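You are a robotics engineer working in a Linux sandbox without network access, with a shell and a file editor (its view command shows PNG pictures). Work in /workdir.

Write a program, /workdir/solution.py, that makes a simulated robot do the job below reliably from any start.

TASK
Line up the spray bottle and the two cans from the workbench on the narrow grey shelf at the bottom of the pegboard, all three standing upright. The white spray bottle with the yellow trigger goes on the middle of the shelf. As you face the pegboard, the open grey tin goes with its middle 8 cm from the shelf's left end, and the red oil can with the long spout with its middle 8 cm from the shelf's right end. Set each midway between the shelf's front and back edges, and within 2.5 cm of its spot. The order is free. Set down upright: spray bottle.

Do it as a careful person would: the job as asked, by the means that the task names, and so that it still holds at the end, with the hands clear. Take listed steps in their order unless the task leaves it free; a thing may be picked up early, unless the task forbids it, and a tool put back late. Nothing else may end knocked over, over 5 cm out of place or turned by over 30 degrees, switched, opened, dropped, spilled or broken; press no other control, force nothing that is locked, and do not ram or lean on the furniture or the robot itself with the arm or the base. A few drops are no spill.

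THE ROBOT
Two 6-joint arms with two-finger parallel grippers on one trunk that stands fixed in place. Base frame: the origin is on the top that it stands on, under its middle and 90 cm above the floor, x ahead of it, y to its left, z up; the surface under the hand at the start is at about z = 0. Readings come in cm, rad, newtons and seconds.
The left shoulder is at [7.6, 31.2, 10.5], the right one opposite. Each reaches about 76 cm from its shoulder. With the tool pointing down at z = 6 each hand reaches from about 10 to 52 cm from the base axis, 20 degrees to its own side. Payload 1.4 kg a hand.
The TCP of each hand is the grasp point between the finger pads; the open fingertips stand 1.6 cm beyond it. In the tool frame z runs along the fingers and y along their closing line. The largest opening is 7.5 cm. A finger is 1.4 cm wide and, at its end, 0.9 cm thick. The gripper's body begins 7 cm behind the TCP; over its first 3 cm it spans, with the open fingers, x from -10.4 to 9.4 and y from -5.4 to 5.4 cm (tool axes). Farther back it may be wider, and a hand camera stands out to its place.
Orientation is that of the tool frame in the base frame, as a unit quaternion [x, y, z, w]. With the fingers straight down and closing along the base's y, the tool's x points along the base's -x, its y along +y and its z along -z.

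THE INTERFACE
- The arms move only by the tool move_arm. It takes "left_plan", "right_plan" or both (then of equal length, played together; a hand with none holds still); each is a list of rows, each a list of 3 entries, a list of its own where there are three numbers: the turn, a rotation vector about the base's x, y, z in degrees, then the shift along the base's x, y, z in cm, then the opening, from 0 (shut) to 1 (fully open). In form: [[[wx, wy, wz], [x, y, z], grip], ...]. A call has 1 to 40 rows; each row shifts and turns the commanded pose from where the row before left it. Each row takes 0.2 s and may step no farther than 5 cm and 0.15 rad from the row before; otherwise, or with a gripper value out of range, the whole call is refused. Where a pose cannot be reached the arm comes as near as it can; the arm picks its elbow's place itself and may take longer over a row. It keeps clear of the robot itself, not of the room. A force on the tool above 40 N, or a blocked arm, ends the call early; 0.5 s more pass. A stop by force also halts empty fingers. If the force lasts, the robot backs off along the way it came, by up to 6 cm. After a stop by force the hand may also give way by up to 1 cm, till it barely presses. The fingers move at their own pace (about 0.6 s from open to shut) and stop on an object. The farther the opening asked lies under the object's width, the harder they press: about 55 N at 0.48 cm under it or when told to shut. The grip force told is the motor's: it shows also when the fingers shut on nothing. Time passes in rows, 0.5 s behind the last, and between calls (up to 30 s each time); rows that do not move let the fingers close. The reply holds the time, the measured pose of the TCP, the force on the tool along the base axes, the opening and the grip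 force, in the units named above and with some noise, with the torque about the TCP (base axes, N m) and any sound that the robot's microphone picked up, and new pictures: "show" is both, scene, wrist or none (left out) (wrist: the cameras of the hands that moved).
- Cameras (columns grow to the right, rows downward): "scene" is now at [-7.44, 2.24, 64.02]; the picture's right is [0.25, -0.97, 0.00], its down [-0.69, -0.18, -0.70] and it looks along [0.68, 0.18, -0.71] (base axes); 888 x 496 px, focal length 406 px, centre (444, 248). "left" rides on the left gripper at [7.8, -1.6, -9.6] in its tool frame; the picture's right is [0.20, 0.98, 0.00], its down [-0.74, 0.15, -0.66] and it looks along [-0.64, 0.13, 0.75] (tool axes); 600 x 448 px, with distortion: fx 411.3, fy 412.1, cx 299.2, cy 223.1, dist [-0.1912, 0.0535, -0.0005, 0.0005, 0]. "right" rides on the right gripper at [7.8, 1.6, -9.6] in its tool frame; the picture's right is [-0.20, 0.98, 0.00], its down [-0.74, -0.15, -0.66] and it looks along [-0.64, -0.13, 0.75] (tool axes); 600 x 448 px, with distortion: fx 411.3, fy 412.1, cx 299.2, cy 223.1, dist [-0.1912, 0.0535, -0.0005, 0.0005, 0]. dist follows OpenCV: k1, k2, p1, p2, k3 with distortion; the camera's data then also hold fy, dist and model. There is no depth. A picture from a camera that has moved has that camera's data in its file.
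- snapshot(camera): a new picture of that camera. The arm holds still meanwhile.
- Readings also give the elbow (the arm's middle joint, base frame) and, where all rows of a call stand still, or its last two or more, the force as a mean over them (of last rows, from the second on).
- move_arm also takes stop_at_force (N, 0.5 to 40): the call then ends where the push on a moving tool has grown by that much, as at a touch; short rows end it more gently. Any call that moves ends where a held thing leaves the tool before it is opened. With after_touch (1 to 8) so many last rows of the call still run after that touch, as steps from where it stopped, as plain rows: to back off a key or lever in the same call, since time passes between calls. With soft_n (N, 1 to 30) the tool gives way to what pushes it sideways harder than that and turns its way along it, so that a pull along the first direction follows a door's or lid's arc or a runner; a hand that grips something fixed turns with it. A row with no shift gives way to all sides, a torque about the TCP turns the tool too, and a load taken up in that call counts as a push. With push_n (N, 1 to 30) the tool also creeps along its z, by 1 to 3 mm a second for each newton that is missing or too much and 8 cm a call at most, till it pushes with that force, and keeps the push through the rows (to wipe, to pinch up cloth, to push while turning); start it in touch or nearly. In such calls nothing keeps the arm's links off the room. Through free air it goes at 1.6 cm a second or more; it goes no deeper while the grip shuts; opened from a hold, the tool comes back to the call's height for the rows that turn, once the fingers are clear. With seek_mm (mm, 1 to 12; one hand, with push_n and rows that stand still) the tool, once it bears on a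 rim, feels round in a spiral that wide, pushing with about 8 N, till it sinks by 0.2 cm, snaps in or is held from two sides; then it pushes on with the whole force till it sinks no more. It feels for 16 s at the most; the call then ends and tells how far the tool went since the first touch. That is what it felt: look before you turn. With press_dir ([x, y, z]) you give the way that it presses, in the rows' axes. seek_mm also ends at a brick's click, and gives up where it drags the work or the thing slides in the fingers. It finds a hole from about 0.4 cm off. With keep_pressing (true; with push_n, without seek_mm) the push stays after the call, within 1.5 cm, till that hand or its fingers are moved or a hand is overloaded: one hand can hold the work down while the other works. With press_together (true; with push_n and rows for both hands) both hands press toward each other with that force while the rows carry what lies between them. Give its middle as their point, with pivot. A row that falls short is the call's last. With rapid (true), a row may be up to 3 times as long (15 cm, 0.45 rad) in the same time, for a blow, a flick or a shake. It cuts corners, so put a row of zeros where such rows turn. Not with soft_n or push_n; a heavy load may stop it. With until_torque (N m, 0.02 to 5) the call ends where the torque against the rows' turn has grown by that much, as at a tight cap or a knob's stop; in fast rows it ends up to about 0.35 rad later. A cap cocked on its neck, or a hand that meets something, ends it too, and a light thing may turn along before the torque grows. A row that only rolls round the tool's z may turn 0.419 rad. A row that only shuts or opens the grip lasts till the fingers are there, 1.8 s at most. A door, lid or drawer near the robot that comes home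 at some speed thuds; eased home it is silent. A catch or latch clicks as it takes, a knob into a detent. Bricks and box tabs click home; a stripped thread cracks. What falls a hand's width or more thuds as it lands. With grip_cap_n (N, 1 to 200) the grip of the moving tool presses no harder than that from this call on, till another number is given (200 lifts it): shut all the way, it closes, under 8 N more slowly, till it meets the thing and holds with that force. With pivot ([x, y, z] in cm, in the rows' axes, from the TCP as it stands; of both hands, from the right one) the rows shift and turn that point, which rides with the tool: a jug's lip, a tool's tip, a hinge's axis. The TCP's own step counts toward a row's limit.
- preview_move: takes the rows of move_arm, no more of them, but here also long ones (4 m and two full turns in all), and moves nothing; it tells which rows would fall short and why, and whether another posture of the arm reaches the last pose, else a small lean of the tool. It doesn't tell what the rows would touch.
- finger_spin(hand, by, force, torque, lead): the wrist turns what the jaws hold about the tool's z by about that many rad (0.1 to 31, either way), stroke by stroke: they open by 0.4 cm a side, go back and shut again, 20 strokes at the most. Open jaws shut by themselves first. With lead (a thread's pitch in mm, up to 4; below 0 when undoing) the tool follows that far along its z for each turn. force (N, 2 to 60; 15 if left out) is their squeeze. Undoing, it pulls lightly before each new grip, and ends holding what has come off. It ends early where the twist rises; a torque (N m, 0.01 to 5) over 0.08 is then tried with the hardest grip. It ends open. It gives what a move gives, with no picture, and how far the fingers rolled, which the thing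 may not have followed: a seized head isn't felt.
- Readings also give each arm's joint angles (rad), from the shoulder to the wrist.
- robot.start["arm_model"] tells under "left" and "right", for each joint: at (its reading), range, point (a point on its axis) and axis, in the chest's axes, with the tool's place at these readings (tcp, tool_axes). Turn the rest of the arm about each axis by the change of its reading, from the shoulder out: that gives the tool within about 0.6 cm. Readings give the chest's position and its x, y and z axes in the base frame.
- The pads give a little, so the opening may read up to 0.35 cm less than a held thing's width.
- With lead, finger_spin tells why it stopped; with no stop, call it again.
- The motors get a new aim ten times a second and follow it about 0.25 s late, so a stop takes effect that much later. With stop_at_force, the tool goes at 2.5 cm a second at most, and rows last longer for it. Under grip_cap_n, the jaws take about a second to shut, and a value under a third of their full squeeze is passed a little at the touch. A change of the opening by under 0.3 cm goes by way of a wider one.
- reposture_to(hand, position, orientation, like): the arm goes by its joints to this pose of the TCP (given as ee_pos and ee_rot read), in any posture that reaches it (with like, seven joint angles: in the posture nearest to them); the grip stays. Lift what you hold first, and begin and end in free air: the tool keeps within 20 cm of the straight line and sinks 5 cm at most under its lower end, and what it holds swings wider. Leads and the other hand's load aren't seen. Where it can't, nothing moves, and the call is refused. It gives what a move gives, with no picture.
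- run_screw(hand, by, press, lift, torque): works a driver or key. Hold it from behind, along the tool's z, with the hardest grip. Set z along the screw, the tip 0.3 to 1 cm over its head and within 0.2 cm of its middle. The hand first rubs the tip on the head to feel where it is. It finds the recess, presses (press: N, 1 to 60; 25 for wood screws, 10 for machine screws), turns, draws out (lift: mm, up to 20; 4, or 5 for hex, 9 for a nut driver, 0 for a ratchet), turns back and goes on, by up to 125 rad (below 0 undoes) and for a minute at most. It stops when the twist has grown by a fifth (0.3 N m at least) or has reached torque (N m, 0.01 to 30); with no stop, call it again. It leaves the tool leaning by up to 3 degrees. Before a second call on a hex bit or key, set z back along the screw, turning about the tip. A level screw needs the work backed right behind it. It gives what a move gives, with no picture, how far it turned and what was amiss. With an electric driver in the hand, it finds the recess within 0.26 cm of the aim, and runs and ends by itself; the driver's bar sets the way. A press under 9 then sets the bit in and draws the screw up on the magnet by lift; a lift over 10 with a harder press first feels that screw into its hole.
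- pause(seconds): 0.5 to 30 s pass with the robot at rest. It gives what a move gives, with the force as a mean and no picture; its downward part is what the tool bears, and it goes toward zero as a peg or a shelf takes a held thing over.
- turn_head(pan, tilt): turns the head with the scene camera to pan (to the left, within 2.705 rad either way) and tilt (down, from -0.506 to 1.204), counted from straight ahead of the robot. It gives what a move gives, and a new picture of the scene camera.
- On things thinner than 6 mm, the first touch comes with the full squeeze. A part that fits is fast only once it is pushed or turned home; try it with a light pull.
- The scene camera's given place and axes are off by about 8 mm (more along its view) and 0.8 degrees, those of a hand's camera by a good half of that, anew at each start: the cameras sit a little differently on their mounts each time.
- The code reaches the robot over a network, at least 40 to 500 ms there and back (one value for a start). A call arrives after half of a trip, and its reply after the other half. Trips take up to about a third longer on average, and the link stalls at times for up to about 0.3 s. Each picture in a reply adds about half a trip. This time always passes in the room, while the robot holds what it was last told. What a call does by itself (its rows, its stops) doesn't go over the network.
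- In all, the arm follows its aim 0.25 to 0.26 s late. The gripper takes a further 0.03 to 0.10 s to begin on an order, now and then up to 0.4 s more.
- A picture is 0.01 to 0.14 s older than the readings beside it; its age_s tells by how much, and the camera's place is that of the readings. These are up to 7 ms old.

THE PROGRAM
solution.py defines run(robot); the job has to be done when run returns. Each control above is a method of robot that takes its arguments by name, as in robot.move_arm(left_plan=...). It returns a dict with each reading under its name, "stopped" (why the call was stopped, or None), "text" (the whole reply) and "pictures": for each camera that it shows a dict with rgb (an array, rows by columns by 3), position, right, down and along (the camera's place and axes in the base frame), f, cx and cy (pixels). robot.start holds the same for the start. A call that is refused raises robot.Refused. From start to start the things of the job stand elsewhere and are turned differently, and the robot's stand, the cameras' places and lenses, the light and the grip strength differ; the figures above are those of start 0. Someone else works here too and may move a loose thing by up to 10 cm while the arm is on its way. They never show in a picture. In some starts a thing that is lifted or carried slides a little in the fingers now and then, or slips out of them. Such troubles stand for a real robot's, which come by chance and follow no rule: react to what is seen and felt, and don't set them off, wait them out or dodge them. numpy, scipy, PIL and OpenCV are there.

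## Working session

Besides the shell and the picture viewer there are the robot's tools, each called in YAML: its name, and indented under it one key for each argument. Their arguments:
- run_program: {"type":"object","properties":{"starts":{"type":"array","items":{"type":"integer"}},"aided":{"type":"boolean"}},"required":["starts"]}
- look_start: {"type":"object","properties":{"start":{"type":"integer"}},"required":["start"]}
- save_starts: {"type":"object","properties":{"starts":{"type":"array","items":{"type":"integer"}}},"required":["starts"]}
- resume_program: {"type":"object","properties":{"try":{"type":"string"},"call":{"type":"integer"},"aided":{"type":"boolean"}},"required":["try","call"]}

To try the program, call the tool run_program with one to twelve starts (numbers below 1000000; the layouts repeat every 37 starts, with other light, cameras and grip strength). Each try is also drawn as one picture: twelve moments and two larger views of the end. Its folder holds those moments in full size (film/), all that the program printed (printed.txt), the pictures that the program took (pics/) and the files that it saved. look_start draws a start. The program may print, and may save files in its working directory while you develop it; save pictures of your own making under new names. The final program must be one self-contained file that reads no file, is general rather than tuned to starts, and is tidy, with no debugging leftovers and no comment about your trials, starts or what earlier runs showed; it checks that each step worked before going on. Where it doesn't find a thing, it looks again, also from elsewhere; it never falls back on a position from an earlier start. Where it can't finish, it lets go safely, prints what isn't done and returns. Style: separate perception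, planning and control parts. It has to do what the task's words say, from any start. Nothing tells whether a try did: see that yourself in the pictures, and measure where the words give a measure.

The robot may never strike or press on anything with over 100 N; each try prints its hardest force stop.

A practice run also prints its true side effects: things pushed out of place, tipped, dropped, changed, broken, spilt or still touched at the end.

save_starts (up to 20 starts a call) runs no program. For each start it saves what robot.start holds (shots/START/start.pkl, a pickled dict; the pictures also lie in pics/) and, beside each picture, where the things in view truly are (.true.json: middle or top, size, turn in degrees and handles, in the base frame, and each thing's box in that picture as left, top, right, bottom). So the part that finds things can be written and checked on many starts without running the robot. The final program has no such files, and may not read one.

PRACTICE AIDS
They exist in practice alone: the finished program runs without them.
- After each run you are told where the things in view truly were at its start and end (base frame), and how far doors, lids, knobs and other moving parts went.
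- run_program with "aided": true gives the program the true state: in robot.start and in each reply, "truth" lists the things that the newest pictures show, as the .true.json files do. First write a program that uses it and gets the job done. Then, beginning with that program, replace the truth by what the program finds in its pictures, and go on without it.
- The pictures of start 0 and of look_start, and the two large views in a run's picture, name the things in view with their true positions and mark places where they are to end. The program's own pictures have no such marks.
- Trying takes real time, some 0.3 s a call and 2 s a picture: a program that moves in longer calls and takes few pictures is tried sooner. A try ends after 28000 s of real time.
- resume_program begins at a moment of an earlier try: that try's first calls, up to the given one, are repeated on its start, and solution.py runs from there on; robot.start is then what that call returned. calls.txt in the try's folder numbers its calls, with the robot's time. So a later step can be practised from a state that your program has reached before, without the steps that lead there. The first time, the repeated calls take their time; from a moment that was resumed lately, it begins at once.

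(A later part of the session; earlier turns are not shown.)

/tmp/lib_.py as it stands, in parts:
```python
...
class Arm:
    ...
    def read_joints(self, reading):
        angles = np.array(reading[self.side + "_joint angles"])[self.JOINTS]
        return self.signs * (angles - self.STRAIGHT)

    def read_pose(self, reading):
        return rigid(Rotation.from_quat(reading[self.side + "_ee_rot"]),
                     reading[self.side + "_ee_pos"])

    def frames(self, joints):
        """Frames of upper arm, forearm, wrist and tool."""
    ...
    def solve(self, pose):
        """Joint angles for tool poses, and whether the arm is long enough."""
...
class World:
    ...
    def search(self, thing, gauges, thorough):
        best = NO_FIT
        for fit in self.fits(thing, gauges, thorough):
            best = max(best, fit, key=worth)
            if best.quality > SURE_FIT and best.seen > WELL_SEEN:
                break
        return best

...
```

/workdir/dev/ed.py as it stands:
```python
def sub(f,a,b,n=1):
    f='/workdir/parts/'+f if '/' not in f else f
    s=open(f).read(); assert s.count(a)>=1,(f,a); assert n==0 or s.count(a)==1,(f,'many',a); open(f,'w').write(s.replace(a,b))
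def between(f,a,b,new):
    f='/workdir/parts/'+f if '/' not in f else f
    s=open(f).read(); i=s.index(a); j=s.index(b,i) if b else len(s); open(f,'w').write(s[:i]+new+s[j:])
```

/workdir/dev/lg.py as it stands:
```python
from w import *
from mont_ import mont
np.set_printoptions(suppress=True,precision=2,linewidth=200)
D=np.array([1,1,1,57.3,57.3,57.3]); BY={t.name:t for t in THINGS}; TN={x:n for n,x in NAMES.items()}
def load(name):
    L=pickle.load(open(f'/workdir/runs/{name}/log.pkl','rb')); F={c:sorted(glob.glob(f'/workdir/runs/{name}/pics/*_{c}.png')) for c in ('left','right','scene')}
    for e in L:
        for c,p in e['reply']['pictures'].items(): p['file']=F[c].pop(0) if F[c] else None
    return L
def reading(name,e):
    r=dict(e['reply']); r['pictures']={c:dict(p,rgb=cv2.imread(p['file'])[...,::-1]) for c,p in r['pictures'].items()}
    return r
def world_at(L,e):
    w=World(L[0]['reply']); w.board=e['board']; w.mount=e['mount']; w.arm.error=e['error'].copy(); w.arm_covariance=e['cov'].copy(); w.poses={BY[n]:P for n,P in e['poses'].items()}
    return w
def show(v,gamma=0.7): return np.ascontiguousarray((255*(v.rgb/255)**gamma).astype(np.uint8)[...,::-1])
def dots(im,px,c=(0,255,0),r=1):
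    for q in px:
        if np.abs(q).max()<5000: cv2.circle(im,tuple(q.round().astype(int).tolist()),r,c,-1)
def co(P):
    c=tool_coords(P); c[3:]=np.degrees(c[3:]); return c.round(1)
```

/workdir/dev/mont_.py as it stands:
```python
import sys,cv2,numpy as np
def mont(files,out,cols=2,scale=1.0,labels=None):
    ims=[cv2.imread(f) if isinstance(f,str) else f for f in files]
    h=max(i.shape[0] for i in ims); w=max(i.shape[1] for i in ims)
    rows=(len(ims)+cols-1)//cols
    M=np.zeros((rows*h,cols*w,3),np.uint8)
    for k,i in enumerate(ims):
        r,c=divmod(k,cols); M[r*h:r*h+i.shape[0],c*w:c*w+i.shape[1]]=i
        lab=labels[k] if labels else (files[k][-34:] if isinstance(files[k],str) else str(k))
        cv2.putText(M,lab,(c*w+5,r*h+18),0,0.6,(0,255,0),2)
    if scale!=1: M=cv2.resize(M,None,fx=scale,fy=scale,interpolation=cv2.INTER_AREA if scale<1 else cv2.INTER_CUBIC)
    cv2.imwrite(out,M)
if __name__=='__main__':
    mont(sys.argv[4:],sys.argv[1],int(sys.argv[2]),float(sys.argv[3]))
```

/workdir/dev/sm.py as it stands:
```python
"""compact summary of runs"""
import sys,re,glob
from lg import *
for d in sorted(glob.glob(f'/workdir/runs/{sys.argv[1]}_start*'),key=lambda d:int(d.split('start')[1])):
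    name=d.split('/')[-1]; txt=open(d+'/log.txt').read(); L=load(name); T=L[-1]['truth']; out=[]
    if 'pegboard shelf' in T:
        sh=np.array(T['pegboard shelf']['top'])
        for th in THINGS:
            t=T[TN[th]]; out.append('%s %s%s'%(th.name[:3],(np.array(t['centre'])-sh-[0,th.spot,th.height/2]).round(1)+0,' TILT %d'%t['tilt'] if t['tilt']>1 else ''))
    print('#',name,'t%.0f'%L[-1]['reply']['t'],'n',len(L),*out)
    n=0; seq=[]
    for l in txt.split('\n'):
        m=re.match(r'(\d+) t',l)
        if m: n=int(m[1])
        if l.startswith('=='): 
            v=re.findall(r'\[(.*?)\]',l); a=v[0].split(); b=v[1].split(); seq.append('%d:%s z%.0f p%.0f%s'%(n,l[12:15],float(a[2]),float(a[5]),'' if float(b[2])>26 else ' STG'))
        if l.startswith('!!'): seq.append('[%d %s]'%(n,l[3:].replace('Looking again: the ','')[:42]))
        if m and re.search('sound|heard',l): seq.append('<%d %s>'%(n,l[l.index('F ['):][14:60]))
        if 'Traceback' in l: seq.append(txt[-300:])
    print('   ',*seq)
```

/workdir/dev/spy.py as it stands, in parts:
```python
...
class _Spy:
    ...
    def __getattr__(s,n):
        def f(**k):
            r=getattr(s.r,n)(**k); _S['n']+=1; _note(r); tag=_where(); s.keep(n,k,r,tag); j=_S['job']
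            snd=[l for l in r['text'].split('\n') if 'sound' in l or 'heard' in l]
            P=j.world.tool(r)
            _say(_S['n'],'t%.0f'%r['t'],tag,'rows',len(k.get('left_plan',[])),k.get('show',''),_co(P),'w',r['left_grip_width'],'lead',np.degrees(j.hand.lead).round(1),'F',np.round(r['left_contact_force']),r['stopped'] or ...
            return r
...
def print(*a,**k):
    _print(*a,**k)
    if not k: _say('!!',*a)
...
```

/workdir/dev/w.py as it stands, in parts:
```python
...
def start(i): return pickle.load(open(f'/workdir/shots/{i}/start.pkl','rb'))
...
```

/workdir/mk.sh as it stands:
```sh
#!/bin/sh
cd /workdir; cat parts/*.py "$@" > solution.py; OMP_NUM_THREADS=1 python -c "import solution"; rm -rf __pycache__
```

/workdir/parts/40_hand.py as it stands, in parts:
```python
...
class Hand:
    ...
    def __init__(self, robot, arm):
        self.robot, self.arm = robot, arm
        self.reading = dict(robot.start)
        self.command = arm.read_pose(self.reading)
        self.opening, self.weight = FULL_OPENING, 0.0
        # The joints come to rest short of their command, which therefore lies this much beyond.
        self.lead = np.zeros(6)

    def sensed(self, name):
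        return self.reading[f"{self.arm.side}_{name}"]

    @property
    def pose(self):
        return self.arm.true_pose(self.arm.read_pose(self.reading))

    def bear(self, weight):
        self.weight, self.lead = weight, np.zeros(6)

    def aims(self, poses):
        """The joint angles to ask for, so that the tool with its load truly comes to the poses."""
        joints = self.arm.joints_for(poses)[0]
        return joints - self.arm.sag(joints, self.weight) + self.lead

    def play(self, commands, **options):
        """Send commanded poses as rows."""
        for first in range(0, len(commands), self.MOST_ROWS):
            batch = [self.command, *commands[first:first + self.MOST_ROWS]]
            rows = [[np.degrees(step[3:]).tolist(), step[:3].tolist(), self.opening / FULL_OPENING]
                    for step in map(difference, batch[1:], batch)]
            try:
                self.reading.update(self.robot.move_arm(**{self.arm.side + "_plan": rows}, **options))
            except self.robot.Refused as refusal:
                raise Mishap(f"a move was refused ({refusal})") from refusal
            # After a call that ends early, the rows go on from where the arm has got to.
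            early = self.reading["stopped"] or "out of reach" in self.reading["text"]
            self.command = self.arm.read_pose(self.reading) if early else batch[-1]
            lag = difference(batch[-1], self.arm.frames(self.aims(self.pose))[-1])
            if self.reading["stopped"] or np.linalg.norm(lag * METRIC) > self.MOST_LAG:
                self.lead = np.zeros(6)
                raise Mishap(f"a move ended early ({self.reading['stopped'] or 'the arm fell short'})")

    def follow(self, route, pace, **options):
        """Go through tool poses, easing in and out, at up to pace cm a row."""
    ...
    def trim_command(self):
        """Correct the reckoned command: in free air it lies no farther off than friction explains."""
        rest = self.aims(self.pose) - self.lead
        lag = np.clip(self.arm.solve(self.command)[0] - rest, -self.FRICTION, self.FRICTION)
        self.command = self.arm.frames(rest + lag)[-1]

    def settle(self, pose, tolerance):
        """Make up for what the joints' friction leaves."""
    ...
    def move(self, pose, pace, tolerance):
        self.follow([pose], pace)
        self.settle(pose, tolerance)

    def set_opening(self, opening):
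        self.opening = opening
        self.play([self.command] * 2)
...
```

resume_program:
  try: "028_start133"
  call: 139
  aided: true

```text
start 133: the program ran to its end; ended at 284 s after 2 calls; force stops 0; side effects: oil can is still touched; picture: runs/029_start133/film.png
truly, at the start (base frame, cm): degreaser spray bottle middle [43.2, 14.3, 11.2], turned 0.0 degrees; pegboard shelf top [47.7, 27.0, 25.8], turned -90.0 degrees; nut tin middle [26.1, 29.4, 3.0], turned 7.0 degrees; oil can middle [36.5, -5.3, 9.4], turned 101.0 degrees; clogged sanding disc middle [25.0, -24.5, 0.1], turned -60.0 degrees; bench scale middle [42.3, -40.0, 0.9], turned -90.0 degrees; degreaser spray bottle trigger middle [40.1, 14.3, 18.0], turned to -0.0 degrees (shut 0.0, open 20.0)
truly, at the end (base frame, cm): degreaser spray bottle middle [47.1, 27.2, 37.0], turned 1.0 degrees; nut tin middle [47.9, 43.0, 28.8], turned 62.0 degrees; oil can middle [38.4, 10.8, 38.8], turned 157.0 degrees; degreaser spray bottle trigger middle [44.1, 27.2, 43.8], turned to -0.0 degrees (shut 0.0, open 20.0); clogged sanding disc middle [25.0, -24.5, 0.1], turned -60.0 degrees; bench scale middle [42.3, -40.0, 0.9], turned -90.0 degrees; spanner middle [50.8, 10.6, 57.2], turned 168.0 degrees; ink pad lid middle [31.6, -58.9, 0.2], turned to 180.0 degrees (shut 0.0, open 180.0)
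truly, parts that move: degreaser spray bottle trigger turns from 0 (shut) to 20 (open) degrees: -0 at the start, -0 to -0 on the way, -0 at the end; ink pad lid turns from 0 (shut) to 180 (open) degrees: 180 at the start, 180 to 180 on the way, 180 at the end
t: 281.5
left_ee_pos: [39.3, 11.52, 38.53]
left_ee_rot: [-0.164, 0.746, 0.199, 0.614]
left_contact_force: [5.2, -1.3, -0.5]
left_ft_torque: [-0.59, -0.38, -0.04]
left_grip_width: 0.45
left_grasp_force: 52.8
left_joint angles: [0.929, 0.309, 0.0, 0.806, 1.447, 2.941, 0.885]
left_elbow: [11.76, 22.17, 35.67]
left hand out of reach, approached as far as the arm can: row 3 (row 3: joint 4 at its end (1 is at the shoulder); short by 0.4 cm and 0.035 rad)
right_ee_pos: [38.93, -21.93, 13.11]
right_ee_rot: [-0.002, 1.0, 0.003, 0.003]
right_contact_force: [-0.8, -0.6, 0.4]
right_ft_torque: [-0.03, -0.01, 0.01]
right_grip_width: 7.5
right_grasp_force: 0.1
right_joint angles: [0.211, 0.428, 0.0, 1.281, 1.426, 1.566, 0.208]
right_elbow: [18.71, -27.5, 34.47]
left joints allow a turn about the tool's z of: [3.142, -1.222]
chest position: [-0.01, 0.0, 10.51]
chest axes: [[1.0, 0.0, 0.0], [0.0, 1.0, 0
t: 282.7
left_ee_pos: [39.3, 11.53, 38.53]
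left_ee_rot: [-0.165, 0.746, 0.2, 0.614]
left_contact_force: [4.1, -1.7, -0.4]
left_mean force: [4.53, -1.19, -0.05]
left_ft_torque: [-0.58, -0.37, -0.01]
left_grip_width: 0.45
left_grasp_force: 52.9
left_joint angles: [0.929, 0.309, 0.0, 0.806, 1.447, 2.941, 0.885]
left_elbow: [11.76, 
t: 283.8
left_ee_pos: [39.3, 11.53, 38.53]
left_ee_rot: [-0.165, 0.746, 0.2, 0.614]
left_contact_force: [4.2, -1.2, 0.0]
left_mean force: [3.8, -1.15, -0.09]
left_ft_torque: [-0.55, -0.36, 0.0]
left_grip_width: 0.45
left_grasp_force: 52.7
left_joint angles: [0.929, 0.309, 0.0, 0.806, 1.447, 2.941, 0.885]
left_elbow: [11.76, 22.1
```

```bash
cd /workdir/dev && cat > /tmp/v.py <<'E'
from lg import *
C=[];R=[]
for d in sorted(glob.glob('/workdir/runs/0[12]*_start*')):
    name=d.split('/')[-1]
    if name[:3]<'015' or not glob.glob(d+'/log.pkl'): continue
    L=pickle.load(open(d+'/log.pkl','rb')); 
    if 'arm_model' not in L[0]['reply']: continue
    arm=Arm(L[0]['reply'],'left')
    for e,nx in zip(L[1:],L[2:]):
        if e['call']!='move_arm' or e['rows']<2: continue
        q=np.degrees(arm.read_joints(e['reply'])); c=np.degrees(arm.solve(nx['command'])[0])
        if np.allclose(nx['command'],arm.read_pose(e['reply']),atol=1e-9):
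            if not e['reply']['stopped']: R.append((name,e['n'],e['tag'][-18:],q.round(1),np.degrees(e['lead']).round(1)))
        else: C.append(np.r_[c,q])
C=np.array(C); print(len(C),'cmd min',C[:,:6].min(0),'max',C[:,:6].max(0)); print('read min',C[:,6:].min(0),'max',C[:,6:].max(0))
for k in (3,4): 
    i=np.argsort(-np.abs(C[:,k]))[:25]; print(k,C[i,k].round(1),C[i,6+k].round(1),sep='\n')
print(len(R))
for r in R[-45:]: print(*r)
E
OMP_NUM_THREADS=1 PYTHONPATH=.:$PYTHONPATH python /tmp/v.py
```

```text
9978 cmd min [ -96.45  -81.24   14.96  -84.51  -85.01 -110.73] max [ 86.61  37.62 173.88  89.28  82.09 115.27]
read min [ -96.2   -81.19   16.1   -84.22  -84.92 -110.92] max [ 86.8   37.47 173.72  88.92  82.21 114.59]
3
[ 89.3  87.7  87.6  87.3  87.1  86.9  86.6  85.8  85.6  85.4  85.4  85.2  85.1  85.1  84.9  84.9  84.8  84.7  84.6  84.6  84.6 -84.5 -84.5  84.4  84.4]
[ 88.8  87.1  87.8  87.   88.9  86.3  86.3  85.4  86.8  85.   84.9  84.9  84.9  85.3  84.3  84.4  83.6  83.9  84.4  84.   83.9 -84.2 -84.   84.   82.1]
4
[-85.  -84.2 -82.1  82.1  82.1  82.   81.4  81.4 -81.3 -81.2 -80.9 -80.9 -80.7 -80.7  80.7 -80.7 -80.5 -80.5 -80.5 -80.5 -80.4  80.3 -80.3  80.2 -80.2]
[-84.9 -84.  -81.4  81.9  81.9  82.2  79.   80.6 -80.4 -80.2 -80.6 -80.7 -80.2 -80.5  80.8 -80.3 -80.7 -80.  -80.2 -80.3 -80.2  79.7 -80.1  80.2 -79.8]
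56
020_start12 92 advance/pick [ 42.3 -35.6 143.1  70.9  14.1 -99.6] [-3.  -0.   3.  -3.  -1.4 -3. ]
020_start12 93 advance/pick [ 42.3 -35.6 143.1  70.9  14.1 -99.6] [-3.   0.4  3.  -3.  -2.4 -3. ]
020_start12 95 advance/pick [ 42.3 -35.6 143.1  70.9  14.1 -99.6] [-3.   0.4  3.  -3.  -2.4 -3. ]
020_start12 96 advance/pick [ 42.3 -35.6 143.1  70.9  14.1 -99.6] [-3.   0.7  3.  -3.  -3.  -3. ]
020_start12 97 advance/pick [ 42.3 -35.6 143.1  70.9  14.1 -99.6] [-3.  1.  3. -3. -3. -3.]
020_start12 98 advance/pick [ 42.3 -35.6 143.1  70.9  14.1 -99.6] [-3.   1.2  3.  -3.  -3.  -3. ]
020_start12 100 advance/pick [ 42.3 -35.6 143.1  70.9  14.1 -99.6] [-3.   1.2  3.  -3.  -3.  -3. ]
020_start12 101 advance/pick [ 42.3 -35.6 143.1  70.9  14.1 -99.6] [-3.   1.5  3.  -3.  -3.  -3. ]
020_start12 102 advance/pick [ 42.3 -35.6 143.1  70.9  14.1 -99.6] [-3.   1.8  3.  -3.  -3.  -3. ]
020_start12 103 advance/pick [ 42.3 -35.6 143.1  70.9  14.1 -99.6] [-3.   2.1  3.  -3.  -3.  -3. ]
020_start8 35 e/deliver/_release [-93.6 -21.8 120.8  87.8 -72.3 -99.4] [0. 0. 0. 0. 0. 0.]
020_start8 37 /_release/back_out [-93.7 -21.8 121.   87.8 -73.6 -99.5] [0. 0. 0. 0. 0. 0.]
027_start124 65 dvance/pick/travel [ 86.8 -44.4 154.   28.5  49.   40. ] [-0.7 -0.3  2.4 -2.2 -1.2 -0.3]
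027_start124 66 dvance/pick/travel [ 86.8 -44.4 154.1  28.5  49.   40. ] [-1.4 -0.6  3.  -3.  -2.4 -0.5]
027_start124 67 dvance/pick/travel [ 86.8 -44.4 154.1  28.5  49.   40. ] [-2.1 -0.8  3.  -3.  -3.  -0.8]
027_start124 69 advance/pick [ 86.8 -44.4 154.1  28.5  49.   40. ] [-2.1 -0.8  3.  -3.  -3.  -0.8]
027_start124 70 advance/pick [ 86.8 -44.4 154.1  28.5  49.   40. ] [-2.9 -0.9  3.  -3.  -3.  -0.8]
027_start124 71 advance/pick [ 86.8 -44.4 154.1  28.5  49.   40. ] [-3.  -1.   3.  -3.  -3.  -0.8]
027_start124 72 advance/pick [ 86.8 -44.4 154.1  28.5  49.   40. ] [-3.  -1.2  3.  -3.  -3.  -0.9]
027_start124 73 advance/pick [ 86.8 -44.4 154.1  28.5  49.   40. ] [-3.  -1.2  3.  -3.  -3.  -0.9]
027_start124 74 advance/pick [ 86.8 -44.4 154.1  28.5  49.   40. ] [-3.  -1.5  3.  -3.  -3.  -1.1]
027_start124 75 advance/pick [ 86.8 -44.4 154.1  28.5  49.   40. ] [-3.  -1.7  3.  -3.  -3.  -1.3]
027_start124 76 advance/pick [ 86.8 -44.4 154.1  28.5  49.   40. ] [-3.  -2.   3.  -3.  -3.  -1.5]
027_start124 77 advance/pick [ 86.8 -44.4 154.1  28.5  49.   40. ] [-3.  -2.   3.  -3.  -3.  -1.5]
027_start124 78 advance/pick [ 86.8 -44.4 154.1  28.5  49.   40. ] [-3.  -2.1  3.  -3.  -3.  -1.6]
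027_start124 79 advance/pick [ 86.8 -44.4 154.1  28.5  49.   40. ] [-3.  -2.3  3.  -3.  -3.  -1.8]
027_start124 80 advance/pick [ 86.8 -44.4 154.1  28.5  49.   40. ] [-3.  -2.4  3.  -3.  -3.  -1.9]
027_start124 81 advance/pick [ 86.8 -44.4 154.1  28.4  49.   40. ] [-3.  -2.4  3.  -3.  -3.  -1.9]
027_start124 82 advance/pick [ 86.8 -44.4 154.1  28.4  49.   40. ] [-3.   2.1  3.  -3.  -3.  -3. ]
027_start124 83 advance/pick [ 86.8 -44.4 154.1  28.4  49.   40. ] [-3.  3.  3. -3. -3. -3.]
027_start124 84 advance/pick [ 86.8 -44.4 154.1  28.4  49.   40. ] [-3.  3.  3. -3. -3. -3.]
027_start124 86 advance/pick [ 86.8 -44.4 154.1  28.4  49.   40. ] [-3.  3.  3. -3. -3. -3.]
027_start124 87 advance/pick [ 86.8 -44.4 154.1  28.4  49.   40. ] [-3.  3.  3. -3. -3. -3.]
027_start124 88 advance/pick [ 86.8 -44.4 154.1  28.4  49.   40. ] [-3.  3.  3. -3. -3. -3.]
027_start124 89 advance/pick [ 86.8 -44.4 154.1  28.4  49.   40. ] [-3.  3.  3. -3. -3. -3.]
027_start124 91 advance/pick [ 86.8 -44.4 154.2  28.4  49.   40. ] [-3.  3.  3. -3. -3. -3.]
027_start124 92 advance/pick [ 86.8 -44.4 154.2  28.4  49.   40. ] [-3.  3.  3. -3. -3. -3.]
027_start124 93 advance/pick [ 86.8 -44.4 154.2  28.4  49.   40. ] [-3.  3.  3. -3. -3. -3.]
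027_start124 94 advance/pick [ 86.8 -44.4 154.2  28.4  49.   40. ] [-3.  3.  3. -3. -3. -3.]
027_start124 96 advance/pick [ 86.8 -44.4 154.2  28.4  49.   40. ] [-3.  3.  3. -3. -3. -3.]
027_start124 97 rvey/rise/back_out [ 86.8 -44.4 154.2  28.4  49.   40. ] [0. 0. 0. 0. 0. 0.]
027_start124 98 rvey/rise/back_out [ 86.8 -44.4 154.2  28.4  49.   40. ] [-1.  -0.1  2.2 -2.1 -1.6 -0.1]
027_start124 99 rvey/rise/back_out [ 86.8 -44.4 154.2  28.4  49.   40. ] [-1.9 -0.2  3.  -3.  -3.  -0.1]
027_start124 100 rvey/rise/back_out [ 86.8 -44.4 154.2  28.4  49.   40. ] [-2.9 -0.2  3.  -3.  -3.  -0.2]
028_start133 139 nce/deliver/travel [-53.2  17.4  46.6  82.9 -78.5 -50.5] [-0.1  0.7 -1.5  3.  -0.6 -1. ]
```

```bash
cd /workdir && cat > solution.py <<'E'
def run(robot):
    print([l for l in robot.start['text'].split('\n') if 'reach' in l or 'left_ee' in l or 'left_joint' in l])
E
```

```text
(no output)
```

resume_program:
  try: "027_start124"
  call: 69
  aided: true

```text
start 124: the program ran to its end; ended at 142 s after 0 calls; force stops 0; side effects: none; picture: runs/030_start124/film.png
truly, at the start (base frame, cm): degreaser spray bottle middle [40.9, 28.8, 11.2], turned 0.0 degrees; pegboard shelf top [47.7, 42.0, 25.8], turned -90.0 degrees; nut tin middle [22.5, 47.7, 3.0], turned 84.0 degrees; oil can middle [23.5, 18.1, 9.4], turned -170.0 degrees; bench scale middle [42.3, -25.0, 0.9], turned -90.0 degrees; bench scale tare button middle [33.7, -30.5, 1.9], slid to -0.0 (shut 0.0, open 0.2); socket switch middle [53.4, -30.5, 18.7], turned to -7.0 degrees (shut -7.0, open 7.0); second socket switch middle [53.4, -33.5, 18.7], turned to 7.0 degrees (shut -7.0, open 7.0); clogged sanding disc middle [25.0, -9.5, 0.1], turned -60.0 degrees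; degreaser spray bottle trigger middle [37.8, 28.8, 18.0], turned to -0.0 degrees (shut 0.0, open 20.0); ink pad lid middle [31.6, -43.9, 0.2], turned to 180.0 degrees (shut 0.0, open 180.0)
truly, at the end (base frame, cm): degreaser spray bottle middle [47.2, 42.0, 37.0], turned 10.0 degrees; pegboard shelf top [47.7, 42.0, 25.8], turned -90.0 degrees; nut tin middle [22.5, 47.7, 3.0], turned 84.0 degrees; oil can middle [23.5, 18.1, 9.4], turned -170.0 degrees; bench scale middle [42.3, -25.0, 0.9], turned -90.0 degrees; bench scale tare button middle [33.7, -30.5, 1.9], slid to -0.0 (shut 0.0, open 0.2); socket switch middle [53.4, -30.5, 18.7], turned to -7.0 degrees (shut -7.0, open 7.0); second socket switch middle [53.4, -33.5, 18.7], turned to 7.0 degrees (shut -7.0, open 7.0); clogged sanding disc middle [25.0, -9.5, 0.1], turned -60.0 degrees; ink pad lid middle [31.6, -43.9, 0.2], turned to 180.0 degrees (shut 0.0, open 180.0); blue backing pad middle [42.3, -22.0, 55.0], turned 30.0 degrees; degreaser spray bottle trigger middle [44.2, 41.5, 43.8], turned to -0.0 degrees (shut 0.0, open 20.0)
truly, parts that move: bench scale tare button slides from 0 (shut) to 2 (open) mm: -0 at the start, -0 to -0 on the way, -0 at the end; socket switch turns from -7 (shut) to 7 (open) degrees: -7 at the start, -7 to -7 on the way, -7 at the end; second socket switch turns from -7 (shut) to 7 (open) degrees: 7 at the start, 7 to 7 on the way, 7 at the end; degreaser spray bottle trigger turns from 0 (shut) to 20 (open) degrees: -0 at the start, -0 to -0 on the way, -0 at the end; ink pad lid turns from 0 (shut) to 180 (open) degrees: 180 at the start, 180 to 180 on the way, 180 at the end
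['left_ee_pos: [17.7, 49.16, 9.22]', 'left_ee_rot: [-0.203, 0.839, 0.116, 0.491]', 'left_joint angles: [-1.518, -0.768, 0.0, 2.686, 0.503, 0.716, -0.703]', "left hand out of reach, approached as far as the arm can: row 2 (row 2: the arm would meet the robot's body; short by 0.3 cm and 0.0 rad)"]
```

```bash
cd /workdir/dev && cat > /tmp/e.py <<'E'
from ed import *
sub('40_hand.py','''        self.lead = np.zeros(6)

    def sensed''','''        self.lead = np.zeros(6)
        self.adrift = False         # whether the robot's own command may differ from the reckoned one

    def sensed''')
sub('40_hand.py','''            early = self.reading["stopped"] or "out of reach" in self.reading["text"]
            self.command = self.arm.read_pose(self.reading) if early else batch[-1]
''','''            self.adrift |= self.out_of_reach
            early = self.reading["stopped"] or self.out_of_reach
            self.command = self.arm.read_pose(self.reading) if early else batch[-1]
''')
sub('40_hand.py','''    def bear(self, weight):''','''    @property
    def out_of_reach(self):
        return "out of reach" in self.reading["text"]

    def bear(self, weight):''')
sub('40_hand.py','''        self.command = self.arm.frames(rest + lag)[-1]
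''','''        self.command, self.adrift = self.arm.frames(rest + lag)[-1], self.out_of_reach
''')
sub('40_hand.py','''        self.follow([pose], pace)
        self.settle(pose, tolerance)
''','''        self.follow([pose], pace)
        if self.adrift:
            self.trim_command()
        self.settle(pose, tolerance)
''')
sub('/workdir/dev/spy.py',"if 'sound' in l or 'heard' in l]","if 'sound' in l or 'heard' in l or 'out of reach' in l]")
sub('/workdir/dev/sm.py',"re.search('sound|heard',l)","re.search('sound|heard|out of reach',l)")
E
PYTHONPATH=.:$PYTHONPATH python /tmp/e.py && cd .. && ./mk.sh dev/spy.py
```

```text
(no output)
```

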